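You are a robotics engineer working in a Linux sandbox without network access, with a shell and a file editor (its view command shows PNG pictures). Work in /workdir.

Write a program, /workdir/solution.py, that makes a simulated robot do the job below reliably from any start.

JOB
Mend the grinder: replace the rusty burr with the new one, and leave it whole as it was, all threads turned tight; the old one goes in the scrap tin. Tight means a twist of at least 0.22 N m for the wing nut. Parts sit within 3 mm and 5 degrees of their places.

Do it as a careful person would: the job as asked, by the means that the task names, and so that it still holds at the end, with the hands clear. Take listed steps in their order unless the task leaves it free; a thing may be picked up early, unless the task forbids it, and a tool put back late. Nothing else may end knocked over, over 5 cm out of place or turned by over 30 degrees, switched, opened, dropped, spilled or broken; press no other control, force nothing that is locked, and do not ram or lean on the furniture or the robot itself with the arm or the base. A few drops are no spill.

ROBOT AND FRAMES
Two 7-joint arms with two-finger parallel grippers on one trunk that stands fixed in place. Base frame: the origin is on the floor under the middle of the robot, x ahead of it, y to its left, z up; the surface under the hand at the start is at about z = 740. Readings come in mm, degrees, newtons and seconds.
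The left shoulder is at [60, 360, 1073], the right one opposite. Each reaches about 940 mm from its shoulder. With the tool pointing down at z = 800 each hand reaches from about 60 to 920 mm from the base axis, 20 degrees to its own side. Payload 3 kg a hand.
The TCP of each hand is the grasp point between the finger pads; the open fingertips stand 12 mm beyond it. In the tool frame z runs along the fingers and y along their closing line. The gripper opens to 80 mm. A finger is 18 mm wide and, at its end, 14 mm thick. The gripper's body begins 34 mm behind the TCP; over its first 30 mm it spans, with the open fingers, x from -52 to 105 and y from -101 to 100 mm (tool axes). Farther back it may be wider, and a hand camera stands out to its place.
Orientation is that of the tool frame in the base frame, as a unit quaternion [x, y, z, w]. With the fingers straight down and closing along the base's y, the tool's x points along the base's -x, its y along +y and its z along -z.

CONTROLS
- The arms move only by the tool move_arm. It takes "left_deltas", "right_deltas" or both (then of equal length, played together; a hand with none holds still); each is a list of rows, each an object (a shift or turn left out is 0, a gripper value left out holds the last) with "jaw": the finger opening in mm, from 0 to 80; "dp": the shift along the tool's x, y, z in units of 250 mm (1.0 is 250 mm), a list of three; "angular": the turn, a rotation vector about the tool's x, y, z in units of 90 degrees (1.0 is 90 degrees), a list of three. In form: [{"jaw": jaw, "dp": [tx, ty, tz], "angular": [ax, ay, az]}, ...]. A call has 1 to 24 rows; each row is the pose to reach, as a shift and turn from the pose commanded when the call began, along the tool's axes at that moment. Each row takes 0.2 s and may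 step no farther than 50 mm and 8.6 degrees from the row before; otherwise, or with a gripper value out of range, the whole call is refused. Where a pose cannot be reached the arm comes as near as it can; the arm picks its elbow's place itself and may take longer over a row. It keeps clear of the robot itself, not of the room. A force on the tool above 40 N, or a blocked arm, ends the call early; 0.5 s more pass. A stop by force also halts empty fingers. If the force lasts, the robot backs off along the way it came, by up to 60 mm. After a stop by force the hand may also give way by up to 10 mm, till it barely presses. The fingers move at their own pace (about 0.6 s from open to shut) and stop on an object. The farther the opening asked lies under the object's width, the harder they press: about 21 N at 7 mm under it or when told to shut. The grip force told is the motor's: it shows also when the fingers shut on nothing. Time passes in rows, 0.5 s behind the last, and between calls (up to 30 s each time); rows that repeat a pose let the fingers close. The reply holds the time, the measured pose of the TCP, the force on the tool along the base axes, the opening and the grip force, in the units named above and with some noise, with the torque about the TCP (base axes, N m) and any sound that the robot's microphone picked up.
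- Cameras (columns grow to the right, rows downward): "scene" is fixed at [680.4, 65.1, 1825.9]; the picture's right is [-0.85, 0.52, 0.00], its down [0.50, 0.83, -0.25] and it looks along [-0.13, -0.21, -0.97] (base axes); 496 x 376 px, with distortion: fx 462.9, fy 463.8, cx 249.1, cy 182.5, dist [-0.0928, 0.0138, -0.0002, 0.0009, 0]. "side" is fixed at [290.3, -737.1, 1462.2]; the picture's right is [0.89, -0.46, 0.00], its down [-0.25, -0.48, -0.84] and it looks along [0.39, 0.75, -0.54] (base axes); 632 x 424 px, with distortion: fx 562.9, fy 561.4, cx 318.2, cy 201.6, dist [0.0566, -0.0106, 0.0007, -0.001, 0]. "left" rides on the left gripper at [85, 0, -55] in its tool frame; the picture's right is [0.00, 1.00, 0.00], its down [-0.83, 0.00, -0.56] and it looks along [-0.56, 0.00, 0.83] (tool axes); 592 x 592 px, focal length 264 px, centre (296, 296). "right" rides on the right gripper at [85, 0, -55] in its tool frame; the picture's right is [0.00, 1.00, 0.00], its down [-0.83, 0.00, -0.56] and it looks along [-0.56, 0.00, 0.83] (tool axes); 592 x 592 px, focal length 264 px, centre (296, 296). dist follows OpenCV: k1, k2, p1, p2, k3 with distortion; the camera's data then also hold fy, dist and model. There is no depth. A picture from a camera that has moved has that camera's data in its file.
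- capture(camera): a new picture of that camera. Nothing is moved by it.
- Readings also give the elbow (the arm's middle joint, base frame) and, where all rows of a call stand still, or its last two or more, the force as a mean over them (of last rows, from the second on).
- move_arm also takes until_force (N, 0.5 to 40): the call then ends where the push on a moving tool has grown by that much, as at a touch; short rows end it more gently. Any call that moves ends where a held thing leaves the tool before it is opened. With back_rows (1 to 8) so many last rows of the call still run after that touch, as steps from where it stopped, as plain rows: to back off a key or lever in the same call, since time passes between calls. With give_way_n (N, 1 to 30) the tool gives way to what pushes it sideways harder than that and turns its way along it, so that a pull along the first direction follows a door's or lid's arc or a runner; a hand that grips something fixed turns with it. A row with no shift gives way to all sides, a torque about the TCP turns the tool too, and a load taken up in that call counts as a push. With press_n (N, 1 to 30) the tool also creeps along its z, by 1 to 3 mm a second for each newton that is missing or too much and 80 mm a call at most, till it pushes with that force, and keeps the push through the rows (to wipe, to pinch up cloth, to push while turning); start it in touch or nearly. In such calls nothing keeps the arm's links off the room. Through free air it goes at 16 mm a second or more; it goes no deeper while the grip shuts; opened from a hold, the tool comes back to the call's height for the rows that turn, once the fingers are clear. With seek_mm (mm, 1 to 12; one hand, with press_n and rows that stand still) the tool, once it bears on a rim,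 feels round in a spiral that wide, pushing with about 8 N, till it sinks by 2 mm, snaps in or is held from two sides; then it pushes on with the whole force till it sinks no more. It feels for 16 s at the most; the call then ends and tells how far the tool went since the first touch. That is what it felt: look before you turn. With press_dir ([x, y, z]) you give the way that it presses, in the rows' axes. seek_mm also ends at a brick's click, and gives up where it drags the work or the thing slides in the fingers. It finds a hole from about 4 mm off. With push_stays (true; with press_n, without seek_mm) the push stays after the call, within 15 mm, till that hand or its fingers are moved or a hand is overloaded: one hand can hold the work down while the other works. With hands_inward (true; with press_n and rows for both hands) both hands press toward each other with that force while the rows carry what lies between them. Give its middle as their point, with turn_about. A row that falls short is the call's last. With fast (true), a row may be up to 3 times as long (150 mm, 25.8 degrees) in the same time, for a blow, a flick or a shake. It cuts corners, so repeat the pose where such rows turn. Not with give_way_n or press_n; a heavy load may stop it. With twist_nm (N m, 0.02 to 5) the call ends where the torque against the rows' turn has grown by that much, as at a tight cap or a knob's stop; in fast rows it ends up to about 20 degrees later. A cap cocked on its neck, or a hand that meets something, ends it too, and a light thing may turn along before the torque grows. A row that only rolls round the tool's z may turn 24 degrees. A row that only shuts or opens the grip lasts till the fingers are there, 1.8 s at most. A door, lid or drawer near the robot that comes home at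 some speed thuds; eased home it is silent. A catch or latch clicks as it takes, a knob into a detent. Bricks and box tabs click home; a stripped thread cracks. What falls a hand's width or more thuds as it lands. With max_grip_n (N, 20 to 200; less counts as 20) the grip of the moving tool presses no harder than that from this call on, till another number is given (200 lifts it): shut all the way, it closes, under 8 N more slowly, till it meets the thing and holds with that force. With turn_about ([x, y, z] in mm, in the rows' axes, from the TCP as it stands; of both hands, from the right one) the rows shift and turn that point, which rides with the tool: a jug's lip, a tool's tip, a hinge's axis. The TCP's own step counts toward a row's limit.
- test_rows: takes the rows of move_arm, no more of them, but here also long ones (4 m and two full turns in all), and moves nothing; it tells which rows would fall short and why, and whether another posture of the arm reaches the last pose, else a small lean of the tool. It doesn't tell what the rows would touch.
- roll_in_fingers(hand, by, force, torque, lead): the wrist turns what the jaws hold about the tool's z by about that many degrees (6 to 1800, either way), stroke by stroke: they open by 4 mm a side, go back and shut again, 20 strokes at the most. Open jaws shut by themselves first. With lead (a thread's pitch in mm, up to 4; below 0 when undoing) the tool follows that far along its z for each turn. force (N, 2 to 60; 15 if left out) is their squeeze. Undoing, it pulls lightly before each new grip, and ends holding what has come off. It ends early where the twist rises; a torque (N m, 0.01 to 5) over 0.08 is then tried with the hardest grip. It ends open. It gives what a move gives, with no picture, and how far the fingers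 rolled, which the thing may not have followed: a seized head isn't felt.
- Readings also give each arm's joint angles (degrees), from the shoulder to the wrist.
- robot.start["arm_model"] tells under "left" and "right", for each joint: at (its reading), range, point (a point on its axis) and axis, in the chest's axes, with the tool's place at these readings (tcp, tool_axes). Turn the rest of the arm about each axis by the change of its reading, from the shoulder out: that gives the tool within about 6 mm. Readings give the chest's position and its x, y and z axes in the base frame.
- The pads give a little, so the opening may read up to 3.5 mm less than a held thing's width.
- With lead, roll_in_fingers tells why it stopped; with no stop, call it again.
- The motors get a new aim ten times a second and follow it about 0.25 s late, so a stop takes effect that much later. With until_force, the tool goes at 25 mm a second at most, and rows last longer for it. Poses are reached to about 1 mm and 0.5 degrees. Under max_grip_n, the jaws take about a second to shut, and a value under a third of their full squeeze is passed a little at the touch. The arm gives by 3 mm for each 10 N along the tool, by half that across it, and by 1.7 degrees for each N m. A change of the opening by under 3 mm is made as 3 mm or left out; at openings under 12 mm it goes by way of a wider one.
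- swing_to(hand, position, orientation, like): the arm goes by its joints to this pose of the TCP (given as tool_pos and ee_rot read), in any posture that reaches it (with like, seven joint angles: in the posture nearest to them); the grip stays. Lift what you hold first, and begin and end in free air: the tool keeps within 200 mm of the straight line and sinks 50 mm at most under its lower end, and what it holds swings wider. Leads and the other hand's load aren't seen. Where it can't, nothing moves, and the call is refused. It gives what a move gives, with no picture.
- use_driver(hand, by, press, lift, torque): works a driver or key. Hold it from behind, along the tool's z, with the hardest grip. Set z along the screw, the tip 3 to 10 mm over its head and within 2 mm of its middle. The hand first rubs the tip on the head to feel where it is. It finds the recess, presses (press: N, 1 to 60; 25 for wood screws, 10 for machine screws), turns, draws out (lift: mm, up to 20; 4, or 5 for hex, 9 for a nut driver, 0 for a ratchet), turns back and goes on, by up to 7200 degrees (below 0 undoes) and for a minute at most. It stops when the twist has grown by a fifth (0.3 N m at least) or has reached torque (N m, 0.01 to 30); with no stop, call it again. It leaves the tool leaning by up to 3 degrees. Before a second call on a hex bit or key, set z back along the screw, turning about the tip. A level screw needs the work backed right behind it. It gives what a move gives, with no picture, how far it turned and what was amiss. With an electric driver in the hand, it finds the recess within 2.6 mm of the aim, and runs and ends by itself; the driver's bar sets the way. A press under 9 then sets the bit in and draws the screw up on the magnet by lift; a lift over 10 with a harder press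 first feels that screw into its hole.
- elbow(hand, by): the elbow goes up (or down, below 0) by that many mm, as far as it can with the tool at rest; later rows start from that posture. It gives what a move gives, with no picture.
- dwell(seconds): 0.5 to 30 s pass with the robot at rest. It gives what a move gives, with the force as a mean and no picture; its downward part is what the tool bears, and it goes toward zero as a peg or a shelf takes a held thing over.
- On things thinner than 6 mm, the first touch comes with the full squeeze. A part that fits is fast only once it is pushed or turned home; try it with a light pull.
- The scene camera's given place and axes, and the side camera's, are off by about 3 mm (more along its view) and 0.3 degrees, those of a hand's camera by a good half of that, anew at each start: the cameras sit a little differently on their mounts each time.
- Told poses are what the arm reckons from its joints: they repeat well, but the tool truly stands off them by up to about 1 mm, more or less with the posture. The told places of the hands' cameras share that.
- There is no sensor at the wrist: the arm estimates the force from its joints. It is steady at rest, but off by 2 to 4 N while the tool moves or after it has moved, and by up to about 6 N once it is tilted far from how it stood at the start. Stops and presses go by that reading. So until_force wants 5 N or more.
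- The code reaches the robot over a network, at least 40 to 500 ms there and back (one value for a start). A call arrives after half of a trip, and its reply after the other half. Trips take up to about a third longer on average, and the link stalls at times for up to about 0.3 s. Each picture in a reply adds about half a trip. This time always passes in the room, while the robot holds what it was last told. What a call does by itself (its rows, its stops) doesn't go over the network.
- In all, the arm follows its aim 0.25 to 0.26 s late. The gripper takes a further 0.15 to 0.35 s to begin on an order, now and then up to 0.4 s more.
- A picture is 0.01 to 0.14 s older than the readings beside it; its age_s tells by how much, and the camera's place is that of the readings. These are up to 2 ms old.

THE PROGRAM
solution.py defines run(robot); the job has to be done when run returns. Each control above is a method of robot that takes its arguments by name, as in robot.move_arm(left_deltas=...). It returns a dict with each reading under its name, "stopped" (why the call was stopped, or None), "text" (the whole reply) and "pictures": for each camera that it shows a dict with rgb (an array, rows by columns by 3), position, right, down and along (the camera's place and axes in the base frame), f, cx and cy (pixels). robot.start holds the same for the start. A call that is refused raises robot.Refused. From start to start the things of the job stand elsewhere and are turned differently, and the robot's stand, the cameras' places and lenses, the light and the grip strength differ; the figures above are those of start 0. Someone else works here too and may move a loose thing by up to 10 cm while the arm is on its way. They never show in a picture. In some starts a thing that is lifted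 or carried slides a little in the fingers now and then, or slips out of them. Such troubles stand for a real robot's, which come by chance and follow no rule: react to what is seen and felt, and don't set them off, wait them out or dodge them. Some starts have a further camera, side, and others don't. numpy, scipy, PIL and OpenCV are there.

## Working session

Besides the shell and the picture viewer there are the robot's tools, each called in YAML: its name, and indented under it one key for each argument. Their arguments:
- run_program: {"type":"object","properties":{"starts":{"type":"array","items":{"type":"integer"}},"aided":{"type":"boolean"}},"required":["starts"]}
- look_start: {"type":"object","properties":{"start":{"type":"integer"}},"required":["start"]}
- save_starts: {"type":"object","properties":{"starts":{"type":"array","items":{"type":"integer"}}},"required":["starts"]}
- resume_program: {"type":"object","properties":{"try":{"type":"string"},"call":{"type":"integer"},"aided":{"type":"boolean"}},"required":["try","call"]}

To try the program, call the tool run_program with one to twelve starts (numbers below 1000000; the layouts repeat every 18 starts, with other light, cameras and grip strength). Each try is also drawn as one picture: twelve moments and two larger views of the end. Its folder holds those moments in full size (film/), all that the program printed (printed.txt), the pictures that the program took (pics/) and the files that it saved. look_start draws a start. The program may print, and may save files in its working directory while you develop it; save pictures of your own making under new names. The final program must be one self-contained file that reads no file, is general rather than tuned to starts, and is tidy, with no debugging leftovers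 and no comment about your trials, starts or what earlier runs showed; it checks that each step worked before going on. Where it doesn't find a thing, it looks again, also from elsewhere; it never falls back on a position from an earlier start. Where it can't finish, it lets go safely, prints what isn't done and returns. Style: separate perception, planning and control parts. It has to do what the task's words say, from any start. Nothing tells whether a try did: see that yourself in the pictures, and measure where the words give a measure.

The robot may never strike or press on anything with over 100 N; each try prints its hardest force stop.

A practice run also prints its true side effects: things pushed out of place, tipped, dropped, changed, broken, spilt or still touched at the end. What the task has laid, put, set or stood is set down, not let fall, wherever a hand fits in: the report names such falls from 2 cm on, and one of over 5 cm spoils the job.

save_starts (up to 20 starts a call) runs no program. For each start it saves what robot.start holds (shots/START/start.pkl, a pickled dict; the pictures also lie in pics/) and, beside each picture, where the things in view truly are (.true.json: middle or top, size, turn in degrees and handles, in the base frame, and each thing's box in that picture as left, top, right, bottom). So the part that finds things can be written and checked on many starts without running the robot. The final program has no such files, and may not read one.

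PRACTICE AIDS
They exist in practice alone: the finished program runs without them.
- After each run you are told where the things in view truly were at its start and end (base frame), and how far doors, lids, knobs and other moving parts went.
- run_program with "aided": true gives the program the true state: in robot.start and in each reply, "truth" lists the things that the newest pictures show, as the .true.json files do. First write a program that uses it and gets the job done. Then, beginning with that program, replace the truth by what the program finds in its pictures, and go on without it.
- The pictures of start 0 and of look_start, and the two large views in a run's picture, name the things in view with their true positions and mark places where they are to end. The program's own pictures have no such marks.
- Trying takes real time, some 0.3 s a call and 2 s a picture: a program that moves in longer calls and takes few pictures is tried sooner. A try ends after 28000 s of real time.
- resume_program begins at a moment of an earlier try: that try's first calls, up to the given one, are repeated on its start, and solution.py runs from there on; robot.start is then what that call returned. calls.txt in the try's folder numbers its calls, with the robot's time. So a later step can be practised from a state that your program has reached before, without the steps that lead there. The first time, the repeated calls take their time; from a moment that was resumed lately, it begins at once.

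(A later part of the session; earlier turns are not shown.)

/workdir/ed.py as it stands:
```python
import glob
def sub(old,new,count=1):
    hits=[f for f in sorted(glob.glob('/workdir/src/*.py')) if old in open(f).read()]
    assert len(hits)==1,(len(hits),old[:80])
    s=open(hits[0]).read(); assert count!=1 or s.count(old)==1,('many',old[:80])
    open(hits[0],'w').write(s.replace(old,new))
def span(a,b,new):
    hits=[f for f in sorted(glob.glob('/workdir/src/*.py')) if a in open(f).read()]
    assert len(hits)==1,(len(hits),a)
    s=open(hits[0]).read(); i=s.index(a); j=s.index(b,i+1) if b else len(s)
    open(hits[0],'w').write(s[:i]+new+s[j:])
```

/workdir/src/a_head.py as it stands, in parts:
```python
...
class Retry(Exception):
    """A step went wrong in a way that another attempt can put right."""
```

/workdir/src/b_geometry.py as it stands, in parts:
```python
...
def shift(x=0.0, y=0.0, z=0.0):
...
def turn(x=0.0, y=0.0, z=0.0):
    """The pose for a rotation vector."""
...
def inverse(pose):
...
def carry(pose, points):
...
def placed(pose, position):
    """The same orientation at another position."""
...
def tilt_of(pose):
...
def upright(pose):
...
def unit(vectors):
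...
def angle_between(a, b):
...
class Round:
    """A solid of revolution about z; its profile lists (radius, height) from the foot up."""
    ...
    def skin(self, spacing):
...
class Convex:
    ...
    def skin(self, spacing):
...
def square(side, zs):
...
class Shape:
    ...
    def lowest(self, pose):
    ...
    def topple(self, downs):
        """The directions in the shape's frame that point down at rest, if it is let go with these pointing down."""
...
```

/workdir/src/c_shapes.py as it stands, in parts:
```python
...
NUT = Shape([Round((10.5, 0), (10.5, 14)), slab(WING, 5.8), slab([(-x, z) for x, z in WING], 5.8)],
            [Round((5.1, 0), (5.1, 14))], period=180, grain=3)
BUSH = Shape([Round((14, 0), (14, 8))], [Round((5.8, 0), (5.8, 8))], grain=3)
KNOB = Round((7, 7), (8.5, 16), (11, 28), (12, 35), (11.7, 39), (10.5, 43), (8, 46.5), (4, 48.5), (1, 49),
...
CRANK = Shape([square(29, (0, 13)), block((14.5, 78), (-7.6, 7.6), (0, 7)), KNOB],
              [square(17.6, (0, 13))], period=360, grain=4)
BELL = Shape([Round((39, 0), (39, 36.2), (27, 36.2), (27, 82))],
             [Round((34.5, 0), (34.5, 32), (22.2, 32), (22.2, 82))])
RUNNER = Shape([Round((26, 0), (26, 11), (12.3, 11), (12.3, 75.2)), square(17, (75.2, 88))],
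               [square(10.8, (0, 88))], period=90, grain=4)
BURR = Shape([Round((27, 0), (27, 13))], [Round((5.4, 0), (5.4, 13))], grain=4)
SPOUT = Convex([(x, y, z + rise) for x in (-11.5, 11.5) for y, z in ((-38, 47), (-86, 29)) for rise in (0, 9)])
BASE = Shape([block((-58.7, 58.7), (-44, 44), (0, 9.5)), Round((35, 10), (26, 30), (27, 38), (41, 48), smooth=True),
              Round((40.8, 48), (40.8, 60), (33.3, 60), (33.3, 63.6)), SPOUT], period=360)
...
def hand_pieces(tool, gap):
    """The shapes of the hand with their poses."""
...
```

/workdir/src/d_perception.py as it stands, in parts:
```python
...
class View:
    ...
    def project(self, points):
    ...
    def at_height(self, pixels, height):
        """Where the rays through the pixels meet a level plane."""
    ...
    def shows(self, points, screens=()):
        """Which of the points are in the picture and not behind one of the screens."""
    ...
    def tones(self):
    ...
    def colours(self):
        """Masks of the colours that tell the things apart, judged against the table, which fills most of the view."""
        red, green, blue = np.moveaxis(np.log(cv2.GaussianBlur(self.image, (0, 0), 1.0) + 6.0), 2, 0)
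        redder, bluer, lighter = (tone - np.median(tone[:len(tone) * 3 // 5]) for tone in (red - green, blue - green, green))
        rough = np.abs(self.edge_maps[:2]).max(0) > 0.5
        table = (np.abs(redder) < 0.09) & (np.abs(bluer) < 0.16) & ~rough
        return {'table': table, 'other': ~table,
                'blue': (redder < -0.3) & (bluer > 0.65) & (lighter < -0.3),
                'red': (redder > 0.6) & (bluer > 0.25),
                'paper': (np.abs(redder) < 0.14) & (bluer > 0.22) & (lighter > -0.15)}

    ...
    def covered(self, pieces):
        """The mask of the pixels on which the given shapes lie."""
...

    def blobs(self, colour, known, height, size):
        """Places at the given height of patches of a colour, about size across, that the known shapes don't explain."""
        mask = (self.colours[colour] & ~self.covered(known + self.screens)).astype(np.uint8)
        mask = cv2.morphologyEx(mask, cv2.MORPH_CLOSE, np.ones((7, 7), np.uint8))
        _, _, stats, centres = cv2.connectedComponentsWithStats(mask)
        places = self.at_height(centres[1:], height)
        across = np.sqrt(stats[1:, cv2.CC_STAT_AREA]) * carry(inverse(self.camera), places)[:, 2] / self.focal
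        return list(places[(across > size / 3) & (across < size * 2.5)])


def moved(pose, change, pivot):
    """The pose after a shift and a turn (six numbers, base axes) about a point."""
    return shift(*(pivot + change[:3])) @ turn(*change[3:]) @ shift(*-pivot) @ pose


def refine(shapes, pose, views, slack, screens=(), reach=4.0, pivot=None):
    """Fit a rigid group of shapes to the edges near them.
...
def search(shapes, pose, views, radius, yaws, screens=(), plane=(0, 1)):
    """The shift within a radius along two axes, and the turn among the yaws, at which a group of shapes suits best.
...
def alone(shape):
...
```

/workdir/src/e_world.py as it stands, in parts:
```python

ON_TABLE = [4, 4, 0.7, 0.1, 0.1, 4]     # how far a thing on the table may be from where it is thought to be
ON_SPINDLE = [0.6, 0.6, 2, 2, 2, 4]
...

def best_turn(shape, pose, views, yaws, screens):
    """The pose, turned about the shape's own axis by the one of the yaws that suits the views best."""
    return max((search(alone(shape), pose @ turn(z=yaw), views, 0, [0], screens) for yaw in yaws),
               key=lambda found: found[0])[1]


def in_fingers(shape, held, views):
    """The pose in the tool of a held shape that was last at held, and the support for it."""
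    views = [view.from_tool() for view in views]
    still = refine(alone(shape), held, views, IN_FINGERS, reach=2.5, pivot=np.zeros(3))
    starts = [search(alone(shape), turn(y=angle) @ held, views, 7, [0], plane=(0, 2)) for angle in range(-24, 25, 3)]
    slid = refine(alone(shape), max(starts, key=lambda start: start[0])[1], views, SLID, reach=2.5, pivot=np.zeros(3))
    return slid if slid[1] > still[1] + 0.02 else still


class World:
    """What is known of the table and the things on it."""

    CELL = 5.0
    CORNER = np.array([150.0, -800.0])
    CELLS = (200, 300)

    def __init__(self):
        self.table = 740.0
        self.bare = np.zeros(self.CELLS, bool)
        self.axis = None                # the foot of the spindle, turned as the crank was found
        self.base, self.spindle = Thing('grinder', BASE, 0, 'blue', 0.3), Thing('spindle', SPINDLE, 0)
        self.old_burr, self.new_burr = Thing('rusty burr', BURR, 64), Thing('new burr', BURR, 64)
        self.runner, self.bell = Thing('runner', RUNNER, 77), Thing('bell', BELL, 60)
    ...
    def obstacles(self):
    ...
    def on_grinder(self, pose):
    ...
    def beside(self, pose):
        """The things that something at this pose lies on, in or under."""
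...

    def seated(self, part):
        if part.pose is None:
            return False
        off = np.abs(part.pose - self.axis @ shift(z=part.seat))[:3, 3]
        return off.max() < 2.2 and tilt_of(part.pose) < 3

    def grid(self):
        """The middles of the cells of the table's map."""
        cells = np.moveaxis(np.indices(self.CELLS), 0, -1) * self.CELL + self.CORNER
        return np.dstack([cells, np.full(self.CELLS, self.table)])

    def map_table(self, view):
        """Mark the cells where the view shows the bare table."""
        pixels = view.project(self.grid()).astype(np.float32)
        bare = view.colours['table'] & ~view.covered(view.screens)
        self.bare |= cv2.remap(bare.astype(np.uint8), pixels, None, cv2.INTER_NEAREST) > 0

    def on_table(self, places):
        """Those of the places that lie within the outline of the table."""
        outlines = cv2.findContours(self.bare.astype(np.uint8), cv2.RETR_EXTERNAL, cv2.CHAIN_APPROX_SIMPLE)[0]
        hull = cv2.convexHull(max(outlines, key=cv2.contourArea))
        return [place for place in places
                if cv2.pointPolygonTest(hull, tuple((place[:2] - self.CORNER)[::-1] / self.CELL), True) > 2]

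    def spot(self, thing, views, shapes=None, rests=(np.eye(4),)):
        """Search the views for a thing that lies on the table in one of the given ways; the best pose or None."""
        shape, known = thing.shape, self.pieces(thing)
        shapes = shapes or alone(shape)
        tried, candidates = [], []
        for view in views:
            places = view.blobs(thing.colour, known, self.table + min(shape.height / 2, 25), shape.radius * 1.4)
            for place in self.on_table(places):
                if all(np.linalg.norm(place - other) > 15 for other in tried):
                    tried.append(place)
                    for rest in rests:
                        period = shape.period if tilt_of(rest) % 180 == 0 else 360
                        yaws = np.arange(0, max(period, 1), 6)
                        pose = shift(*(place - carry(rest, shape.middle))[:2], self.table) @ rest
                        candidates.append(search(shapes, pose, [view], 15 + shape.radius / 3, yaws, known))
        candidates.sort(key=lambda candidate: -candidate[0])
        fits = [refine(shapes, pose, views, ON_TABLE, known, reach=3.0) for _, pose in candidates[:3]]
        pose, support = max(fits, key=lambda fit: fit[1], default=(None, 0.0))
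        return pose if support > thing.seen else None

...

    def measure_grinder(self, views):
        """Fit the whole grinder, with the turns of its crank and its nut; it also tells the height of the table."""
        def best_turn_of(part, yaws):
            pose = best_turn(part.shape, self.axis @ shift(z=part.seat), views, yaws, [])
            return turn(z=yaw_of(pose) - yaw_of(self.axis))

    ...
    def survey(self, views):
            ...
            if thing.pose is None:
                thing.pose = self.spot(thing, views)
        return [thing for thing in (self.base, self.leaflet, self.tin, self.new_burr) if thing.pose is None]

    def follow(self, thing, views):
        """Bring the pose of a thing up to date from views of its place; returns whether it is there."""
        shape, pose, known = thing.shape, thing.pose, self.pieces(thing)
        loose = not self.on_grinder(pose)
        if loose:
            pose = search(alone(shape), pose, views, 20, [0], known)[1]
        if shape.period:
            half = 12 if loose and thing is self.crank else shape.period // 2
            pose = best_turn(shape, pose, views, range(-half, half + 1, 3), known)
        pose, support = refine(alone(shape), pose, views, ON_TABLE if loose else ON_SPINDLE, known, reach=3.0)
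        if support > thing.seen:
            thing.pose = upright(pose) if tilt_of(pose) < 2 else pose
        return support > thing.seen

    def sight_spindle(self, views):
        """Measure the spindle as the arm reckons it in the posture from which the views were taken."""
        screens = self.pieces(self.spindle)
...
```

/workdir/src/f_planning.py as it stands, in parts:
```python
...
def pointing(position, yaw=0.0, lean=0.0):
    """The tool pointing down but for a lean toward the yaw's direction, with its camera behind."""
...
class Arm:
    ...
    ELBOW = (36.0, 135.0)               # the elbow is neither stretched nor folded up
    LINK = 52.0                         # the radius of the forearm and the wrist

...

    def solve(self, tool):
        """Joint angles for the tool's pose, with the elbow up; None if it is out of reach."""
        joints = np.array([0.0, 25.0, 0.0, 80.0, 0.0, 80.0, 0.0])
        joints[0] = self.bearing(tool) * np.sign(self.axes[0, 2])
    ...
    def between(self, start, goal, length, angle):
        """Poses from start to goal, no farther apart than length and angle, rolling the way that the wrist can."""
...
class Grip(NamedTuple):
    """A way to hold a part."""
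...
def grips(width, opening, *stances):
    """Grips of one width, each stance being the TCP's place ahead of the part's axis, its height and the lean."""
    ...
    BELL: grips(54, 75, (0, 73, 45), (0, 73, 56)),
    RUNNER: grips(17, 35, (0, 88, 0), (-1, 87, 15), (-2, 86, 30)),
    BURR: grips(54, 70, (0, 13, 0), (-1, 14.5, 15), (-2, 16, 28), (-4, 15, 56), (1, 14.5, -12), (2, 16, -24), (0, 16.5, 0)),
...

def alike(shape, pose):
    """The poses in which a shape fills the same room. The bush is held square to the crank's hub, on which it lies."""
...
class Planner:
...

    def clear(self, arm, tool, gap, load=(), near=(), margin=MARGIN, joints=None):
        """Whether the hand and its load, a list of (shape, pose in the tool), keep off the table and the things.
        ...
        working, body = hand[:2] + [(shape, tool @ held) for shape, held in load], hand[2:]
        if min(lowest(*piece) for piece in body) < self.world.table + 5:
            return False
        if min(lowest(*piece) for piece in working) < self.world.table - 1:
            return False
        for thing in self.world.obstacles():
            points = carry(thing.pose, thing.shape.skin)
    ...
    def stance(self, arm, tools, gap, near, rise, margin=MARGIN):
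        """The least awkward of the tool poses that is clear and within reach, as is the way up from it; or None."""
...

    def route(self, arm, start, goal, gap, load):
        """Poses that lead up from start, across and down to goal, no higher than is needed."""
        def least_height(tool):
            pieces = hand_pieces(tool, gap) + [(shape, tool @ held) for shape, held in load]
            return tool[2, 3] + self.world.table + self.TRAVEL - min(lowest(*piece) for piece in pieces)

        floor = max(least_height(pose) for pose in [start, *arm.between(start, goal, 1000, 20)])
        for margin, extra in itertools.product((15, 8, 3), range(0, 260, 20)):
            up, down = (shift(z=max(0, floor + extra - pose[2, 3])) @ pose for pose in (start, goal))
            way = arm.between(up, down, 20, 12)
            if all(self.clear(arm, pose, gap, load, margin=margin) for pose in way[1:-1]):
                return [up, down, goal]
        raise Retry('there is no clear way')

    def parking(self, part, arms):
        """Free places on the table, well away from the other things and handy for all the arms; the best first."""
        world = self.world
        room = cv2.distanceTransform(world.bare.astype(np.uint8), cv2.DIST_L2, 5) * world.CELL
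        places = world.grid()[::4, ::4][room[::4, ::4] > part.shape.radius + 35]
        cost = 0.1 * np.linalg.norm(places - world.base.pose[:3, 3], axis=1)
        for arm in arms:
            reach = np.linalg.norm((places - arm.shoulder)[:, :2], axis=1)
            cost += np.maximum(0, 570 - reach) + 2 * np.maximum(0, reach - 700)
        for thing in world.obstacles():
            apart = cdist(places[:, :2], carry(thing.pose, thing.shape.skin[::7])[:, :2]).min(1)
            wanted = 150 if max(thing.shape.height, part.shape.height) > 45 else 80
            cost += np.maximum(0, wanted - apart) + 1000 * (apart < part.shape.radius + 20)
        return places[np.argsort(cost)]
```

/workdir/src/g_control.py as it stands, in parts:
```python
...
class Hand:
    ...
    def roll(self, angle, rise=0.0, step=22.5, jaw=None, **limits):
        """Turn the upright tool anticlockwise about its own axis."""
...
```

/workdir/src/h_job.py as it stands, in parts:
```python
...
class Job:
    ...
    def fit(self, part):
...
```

```bash
cd /workdir; python3 - <<'E'
from ed import *
sub("[Round((5.1, 0), (5.1, 14))], period=180, grain=3)","[Round((5.1, 0), (5.1, 14))], period=180, grain=3, lies=[(87, 23), (87, -23), (134, 0), (180, 0)])")
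sub("[Round((5.8, 0), (5.8, 8))], grain=3)","[Round((5.8, 0), (5.8, 8))], grain=3, lies=[(90, 0)])")
sub("[square(17.6, (0, 13))], period=360, grain=4)","[square(17.6, (0, 13))], period=360, grain=4, lies=[(84, 9), (-84, 9), (0, 156)])")
sub("(22.2, 32), (22.2, 82))])","(22.2, 32), (22.2, 82))], lies=[(90, 0), (105, 0), (180, 0)])")
sub("[square(10.8, (0, 88))], period=90, grain=4)","[square(10.8, (0, 88))], period=90, grain=4, lies=[(102, 0), (71, 71)])")
sub("[Round((5.4, 0), (5.4, 13))], grain=4)","[Round((5.4, 0), (5.4, 13))], grain=4, lies=[(90, 0)])")

# ---- perception
span('''    def blobs(self, colour, known, height, size):''','''def moved(pose''','''    def blobs(self, mask, height, size):
        """Places at the given height of those patches of a mask that are about size across."""
        mask = cv2.morphologyEx(mask.astype(np.uint8), cv2.MORPH_CLOSE, np.ones((7, 7), np.uint8))
        _, _, stats, centres = cv2.connectedComponentsWithStats(mask)
        places = self.at_height(centres[1:], height)
        across = np.sqrt(stats[1:, cv2.CC_STAT_AREA]) * carry(inverse(self.camera), places)[:, 2] / self.focal
        return list(places[(across > size / 3) & (across < size * 2.5)])

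    def ripple(self, pose, radii):
        """How much the lightness wavers along circles about a pose's z axis, as it does over radial grooves."""
        angles = np.linspace(0, 2 * np.pi, 180, endpoint=False)
        points = carry(pose, np.outer(radii, np.ones(180)).reshape(-1, 1) * np.tile(np.c_[np.cos(angles), np.sin(angles), 0 * angles], (len(radii), 1)))
        lightness = cv2.remap(self.tones[..., 0], self.project(points)[None].astype(np.float32), None, cv2.INTER_LINEAR)[0]
        return np.median(np.abs(lightness - np.roll(lightness, 3))[self.shows(points)]) / np.median(lightness)


''')
sub('''        return {'table': table, 'other': ~table,
                'blue': (redder < -0.3) & (bluer > 0.65) & (lighter < -0.3),
                'red': (redder > 0.6) & (bluer > 0.25),
''','''        blue, red = (redder < -0.3) & (bluer > 0.65) & (lighter < -0.3), (redder > 0.6) & (bluer > 0.25)
        return {'table': table, 'blue': blue, 'red': red, 'other': ~(table | red | blue),
''')

# ---- world
span('''ON_TABLE = [4, 4''','''def best_turn(''','''# How far a thing may be from where it is thought to be: three shifts and three turns.
ON_TABLE = [4, 4, 0.7, 0.1, 0.1, 4]
ASKEW = [4, 4, 4, 8, 8, 8]
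ON_SPINDLE = [0.6, 0.6, 2, 2, 2, 4]
IN_FINGERS = [1.0, 0.3, 0.25, 0.3, 1.0, 0.3]
SLID = [4, 0.3, 4, 0.5, 10, 0.5]


class Thing:
    """Something in the room, and where it is believed to be."""

    def __init__(self, name, shape, seat=None, colour='other', seen=0.42):
        self.name, self.shape, self.colour = name, shape, colour
        self.seat = seat                # the height of its foot in the grinder
        self.seen = seen                # the share of its edges that must show for it to count as seen
        self.pose = None                # None while it is in a hand or its place is unknown
        self.lost_at = None

    @property
    def middle(self):
        return carry(self.pose, self.shape.middle)

    @property
    def stands(self):
        return tilt_of(self.pose) < 10

    def lose(self, pose):
        """Note that it was last known at this pose and has to be looked for."""
        self.pose, self.lost_at = None, pose


''')
sub('''    starts = [search(alone(shape), turn(y=angle) @ held, views, 7, [0], plane=(0, 2)) for angle in range(-24, 25, 3)]
''','''    angles = range(-24, 25, 3) if still[1] > 0.5 else range(-60, 61, 3)
    starts = [search(alone(shape), turn(y=angle) @ held, views, 11, [0], plane=(0, 2)) for angle in angles]
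''')
sub('''    return slid if slid[1] > still[1] + 0.02 else still

''','''    return slid if slid[1] > still[1] + 0.02 else still


def lying(shape, pose, views, screens):
    """Fit a loose shape near a pose: flat on the table if it can be, else propped up on something."""
    fits = []
    if tilt_of(pose) < 12:
        fits.append(refine(alone(shape), upright(pose), views, ON_TABLE, screens, reach=3.0))
    if len(shape.rests) > 1:
        pivot = carry(pose, shape.middle)
        for reach in (5.0, 3.0):
            pose, support = refine(alone(shape), pose, views, ASKEW, screens, reach=reach, pivot=pivot)
        fits.append((pose, support - 0.05 * len(fits)))
    return max(fits, key=lambda fit: fit[1])

''')
span('''    def seated(self, part):''','''    def grid(self):''','''    def seated(self, part):
        """Whether a part is down in its place. Until the nut clamps them, all but the bell may sit a little askew."""
        if part.pose is None:
            return False
        play = 2.2 if part is self.bell else 4.5
        return np.abs(part.pose - self.axis @ shift(z=part.seat))[:3, 3].max() < play and tilt_of(part.pose) < 2 * play

''')
span('''    def map_table(self, view):''','''    def on_table(self, places):''','''    def map_table(self, view):
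        """Mark the cells where the view shows the bare table, or a known thing on it other than the leaflet."""
        bare = (view.colours['table'] | view.covered(self.pieces(self.leaflet))) & ~view.covered(view.screens)
        pixels = view.project(self.grid()).astype(np.float32)
        self.bare |= cv2.remap(bare.astype(np.uint8), pixels, None, cv2.INTER_NEAREST) > 0

    def over_bare_table(self, view):
        """The mask of the pixels that look at cells which were bare."""
        pixels = np.indices(view.image.shape[:2])[::-1].reshape(2, -1).T
        cells = (view.at_height(pixels, self.table)[:, :2] - self.CORNER) / self.CELL
        cells = np.clip(cells[:, ::-1], -1, 1000).reshape(*view.image.shape[:2], 2).astype(np.float32)
        return cv2.remap(self.bare.astype(np.uint8), cells, None, cv2.INTER_NEAREST) > 0

''')
span('''    def spot(self, thing, views, shapes=None''','''    def measure_grinder(self''','''    def patches(self, thing, view):
        """Places where the view shows something of the thing's colour and size that no known thing explains."""
        if thing.lost_at is None:
            mask = ~view.covered(self.pieces(thing))
        else:                           # it may have come to lie in the tin or on the grinder's foot
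            mask = self.over_bare_table(view) & ~view.covered(self.pieces(thing, self.tin, self.base))
        mask &= view.colours[thing.colour] & ~view.covered(view.screens)
        return self.on_table(view.blobs(mask, self.table + min(thing.shape.height / 2, 25), thing.shape.radius * 1.4))

    def candidates(self, thing, view, places, shapes=None):
        """Poses in which the view may show a thing that rests near one of the places, with scores; the best first."""
        shape, known, found = thing.shape, self.pieces(thing), []
        for place, rest in itertools.product(places, shape.rests):
            period = shape.period if tilt_of(rest) % 180 < 1 else 360
            pose = shift(*(place - carry(rest, shape.middle))[:2], self.table) @ rest
            yaws = np.arange(0, max(period, 1), 6)
            found.append(search(shapes or alone(shape), pose, [view], 15 + shape.radius / 3, yaws, known))
        return sorted(found, key=lambda candidate: -candidate[0])

    def spot(self, thing, views, shapes=None):
        """Search the views for a thing that stands on the table; its pose or None."""
        found, tried = [], []
        for view in views:
            places = [place for place in self.patches(thing, view)
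                      if all(np.linalg.norm(place - other) > 15 for other in tried)]
            tried += places
            found += [candidate for candidate in self.candidates(thing, view, places, shapes) if tilt_of(candidate[1]) < 1]
        found.sort(key=lambda candidate: -candidate[0])
        fits = [refine(shapes or alone(thing.shape), pose, views, ON_TABLE, self.pieces(thing), reach=3.0) for _, pose in found[:3]]
        pose, support = max(fits, key=lambda fit: fit[1], default=(None, 0.0))
        return pose if support > thing.seen else None

    def locate(self, thing, views, place):
        """Work out from close views how a thing lies near a place; returns whether it is there."""
        fits = []
        for view in views:
            for _, pose in self.candidates(thing, view, [place])[:3]:
                ray = view.eye - carry(pose, thing.shape.middle)
                fits += [lying(thing.shape, shift(*ray * rise / ray[2]) @ pose, views, self.pieces(thing)) for rise in (0, 8)]
        pose, support = max(fits, key=lambda fit: fit[1])
        if support > thing.seen:
            thing.pose = pose
            self.tell_sides(thing, views[-1])
        return support > thing.seen

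    def tell_sides(self, thing, view):
        """A ring's outline is the same either way up; only the new burr has an upper side that matters, the grooved one."""
        if thing.shape in (BURR, BUSH):
            flip = shift(z=thing.shape.height) @ turn(x=180)
            top = thing.pose if tilt_of(thing.pose) < 90 else thing.pose @ flip
            smooth = thing is self.new_burr and tilt_of(top) < 45 and view.ripple(top @ shift(z=BURR.height), (15, 19, 23)) < 0.03
            thing.pose = top @ flip if smooth else top

    def spot_grinder(self, views):
        """Find the whole grinder."""
        body = alone(BASE) + [(BELL, shift(z=self.bell.seat)), (BUSH, shift(z=self.bush.seat))]
        pose = self.spot(self.base, views, body)
        if pose is not None:
            self.base.pose = self.axis = pose
            self.measure_grinder(views)

''')
sub('''                thing.pose = self.spot(thing, views)
        return''','''                thing.pose = self.spot(thing, views)
        for view in views:
            self.map_table(view)
        return''')
span('''    def follow(self, thing, views):''','''    def sight_spindle(''','''    def follow(self, thing, views):
        """Bring the pose of a thing up to date from views of its place; returns whether it is there."""
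        shape, pose, known = thing.shape, thing.pose, self.pieces(thing)
        half = shape.period // 2
        if self.on_grinder(pose):
            pose = best_turn(shape, pose, views, range(-half, half + 1, 3), known)
            pose, support = refine(alone(shape), pose, views, ON_SPINDLE, known, reach=3.0)
        else:
            half = min(half, 45) if thing.stands and shape is not CRANK else 15
            pose = search(alone(shape), pose, views, 20, range(-half, half + 1, 3), known)[1]
            pose, support = lying(shape, pose, views, known)
        if support > thing.seen:
            thing.pose = upright(pose) if tilt_of(pose) < 2 else pose
        return support > thing.seen

''')

# ---- planning
sub('''    LINK = 52.0 ''','''    OUTWARD = 32.0                      # leaning the tool away from the shoulder by more would straighten the wrist
    LINK = 52.0 ''')
sub('''    def solve(self, tool):
        """Joint angles for the tool's pose, with the elbow up; None if it is out of reach."""
''','''    def wrist_bent(self, tool):
        return tool[:2, 2] @ unit(tool[:2, 3] - self.shoulder[:2]) < np.sin(np.radians(self.OUTWARD))

    def solve(self, tool):
        """Joint angles for the tool's pose, with the elbow up and the wrist bent; None if it is out of reach."""
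        if not self.wrist_bent(tool):
            return None
''')
sub("RUNNER: grips(17, 35, (0, 88, 0), (-1, 87, 15), (-2, 86, 30)),","RUNNER: grips(17, 35, (0, 88.8, 0), (-1, 89.5, 15), (-2, 90, 30)),")
sub('''def alike(shape, pose):''','''# Where else a part can be pinched when it has fallen: a frame whose y is the closing line, the turns of that frame
# about the part's z that do as well, and the part's width there.
ANY_TURN = range(0, 180, 15)
PINCHES = {
    NUT: [(shift(z=16) @ turn(z=90), [0], 45.6), (shift(z=7), [0], 21)],
    BUSH: [(shift(z=4), ANY_TURN, 28)],
    CRANK: [(shift(z=6.5), [0], 29), (shift(68, 0, 34), ANY_TURN, 24), (shift(40, 0, 3.5), [0], 15.2)],
    BELL: [(shift(z=55), ANY_TURN, 54), (shift(z=70), ANY_TURN, 54), (shift(0, 36.6, 6), range(0, 360, 15), 5)],
    RUNNER: [(shift(z=40), ANY_TURN, 24.6), (shift(z=64), ANY_TURN, 24.6)],
    BURR: [(shift(z=6.5), ANY_TURN, 54)],
}


def fallback_grips(shape, pose):
    """Grips from above, at all leans, on a part that lies in any way."""
    level = np.degrees(np.arctan2(pose[2, 1], pose[2, 0])) if tilt_of(pose) % 180 > 1 else 0.0
    for frame, turns, width in PINCHES[shape]:
        for angle, side in itertools.product(turns, (1, -1)):
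            pinch = pose @ shift(frame[0, 3]) @ turn(z=angle + level * (len(turns) > 1)) @ shift(-frame[0, 3]) @ frame
            y = side * pinch[:3, 1]
            if abs(y[2]) < (0.36 if len(turns) == 1 or tilt_of(pose) % 180 < 30 else 0.2):
                z = unit(DOWN + y * y[2])
                pinch[:3, :3] = np.c_[np.cross(y, z), y, z]
                for lean, depth in itertools.product(range(-60, 61, 5), (0, 4, 8)):
                    tool = inverse(pose) @ pinch @ turn(y=lean) @ shift(z=-depth)
                    yield Grip(tool, width, min(width + 18, 78)), 0.2 * abs(lean) + 1.5 * depth


TILTS = np.array([(lean, roll) for lean in np.arange(-62, 63, 1.0) for roll in range(-24, 25, 6)])
TILTED_TOOLS = np.array([turn(x=roll) @ pointing((0, 0, 0), 0, lean) for lean, roll in TILTS])


def way_down(shape, held, gap):
    """The tilt of the hand in which to let go of a held part on the table so that it ends most nearly upright.

    Returns a cost, and the part's orientation at that tilt.
    """
    ups = TILTED_TOOLS[:, 2, :3]
    *fingers, palm, wrist, part = ((carry(pose, piece.corners) @ ups.T).min(0)
                                   for piece, pose in [*hand_pieces(np.eye(4), gap), (shape, held)])
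    downs = -ups @ held[:3, :3]
    rests = shape.topple(downs)
    ends = angle_between(rests, DOWN)
    costs = (np.minimum(ends, 180 - ends) if shape is BUSH else ends) + 0.6 * angle_between(downs, rests)
    costs += np.abs(TILTS) @ [0.2, 0.4] + 6 * np.maximum(0, part - np.min(fingers, axis=0))
    costs[np.minimum(palm, wrist) < part + 6] = np.inf
    return costs.min(), placed(TILTED_TOOLS[costs.argmin()] @ held, 0)


def alike(shape, pose):''')
sub('''        if min(lowest(*piece) for piece in body) < self.world.table + 5:
            return False
        if min(lowest(*piece) for piece in working) < self.world.table - 1:
            return False
''','''        if min(shape.lowest(pose) for shape, pose in body) < self.world.table + 4:
            return False
        if min(shape.lowest(pose) for shape, pose in working) < self.world.table + floor:
            return False
''')
sub("def clear(self, arm, tool, gap, load=(), near=(), margin=MARGIN, joints=None):","def clear(self, arm, tool, gap, load=(), near=(), margin=MARGIN, joints=None, floor=-4.0):")
span('''    def route(self, arm, start, goal, gap, load):''','''    def parking(''','''    def route(self, arm, start, goal, gap, load):
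        """Poses that lead up from start, across and down to goal, no higher than is needed.

        Where a leaning tool would straighten the wrist on its way round, it is stood upright for the turn.
        """
        def least_height(tool):
            pieces = hand_pieces(tool, gap) + [(shape, tool @ held) for shape, held in load]
            return tool[2, 3] + self.world.table + self.TRAVEL - min(shape.lowest(pose) for shape, pose in pieces)

        def way(stations):
            return stations[:1] + [pose for a, b in zip(stations, stations[1:]) for pose in arm.between(a, b, 20, 12)]

        stations = [start, goal]
        if not all(map(arm.wrist_bent, way(stations))):
            stations[1:1] = [pointing(pose[:3, 3], arm.yaw(pose)) for pose in stations]
        floor = max(map(least_height, way(stations)))
        for margin, extra in itertools.product((15, 8, 3), range(0, 260, 20)):
            raised = [shift(z=max(0, floor + extra - pose[2, 3])) @ pose for pose in stations]
            if all(self.clear(arm, pose, gap, load, margin=min(margin, 3) if index == 0 else margin)
                   for index, pose in enumerate(way(raised)[:-1])):
                return raised + [goal]
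        raise Retry('there is no clear way')

    def righting(self, part, arms):
        """An arm, a grip and a tool pose to take a part that lies awkwardly, so as to set it down better; or None."""
        options, known = [], {}
        for grip, cost in fallback_grips(part.shape, part.pose):
            tool = part.pose @ grip.tool
            heights = [shape.lowest(pose) - self.world.table for shape, pose in hand_pieces(tool, grip.opening)]
            if min(heights[:2]) > 1.5 and min(heights[2:]) > 5:
                held = inverse(grip.tool)
                key = tuple(held[:3, 2:].round(2).flat) + (part.shape.period and held[0, 0].round(2),)
                if key not in known:
                    known[key] = way_down(part.shape, held, grip.width)[0]
                options.append((cost + known[key], grip, tool))
        options.sort(key=lambda option: option[0])
        trials = [(cost + penalty + 5 * index, margin, arm, grip, tool) for cost, grip, tool in options
                  for margin, penalty in ((10, 0), (5, 10), (2, 25)) for index, arm in enumerate(arms)]
        for _, margin, arm, grip, tool in sorted(trials, key=lambda trial: trial[0]):
            if self.stance(arm, [tool], grip.opening, self.world.beside(part.pose), 70, margin) is not None:
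                return arm, grip, tool
        return None

    def lookouts(self, arm, place, height, yaws):
        """Tool poses, at the height over a place or as little above it as can be, from which the camera sees the place."""
        for yaw in yaws:
            for rise, back in itertools.product(range(height, height + 160, 50), (0.3, 0.0, 0.6, 1.0)):
                tool = pointing((*place[:2], self.world.table + rise), yaw) @ shift(x=back * rise)
                if self.stance(arm, [tool], 80, (), 20, 20) is not None:
                    yield tool
                    break

''')
span('''    def parking(''',None,'''    def parking(self, part, arms):
        """Free places well within the table, away from the other things and handy for all the arms; the best first."""
        world = self.world
        room = cv2.distanceTransform(world.bare.astype(np.uint8), cv2.DIST_L2, 5)[::4, ::4] * world.CELL
        places, room = world.grid()[::4, ::4][room > part.shape.radius + 35], room[room > part.shape.radius + 35]
        cost = 0.1 * np.linalg.norm(places - world.base.pose[:3, 3], axis=1) + np.maximum(0, 150 - room)
        for arm in arms:
            reach = np.linalg.norm((places - arm.shoulder)[:, :2], axis=1)
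            cost += np.maximum(0, 500 - reach) + 2 * np.maximum(0, reach - 700)
        for thing in world.obstacles():
            apart = cdist(places[:, :2], carry(thing.pose, thing.shape.skin[::7])[:, :2]).min(1)
            wanted = 150 if max(thing.shape.height, part.shape.height) > 45 else 80
            cost += np.maximum(0, wanted - apart) + 1000 * (apart < part.shape.radius + 20)
        return places[np.argsort(cost)]
''')
E
grep -n "lowest(" src/*.py | grep -v "\.lowest"
```

```text
src/b_geometry.py:159:    def lowest(self, pose):
```

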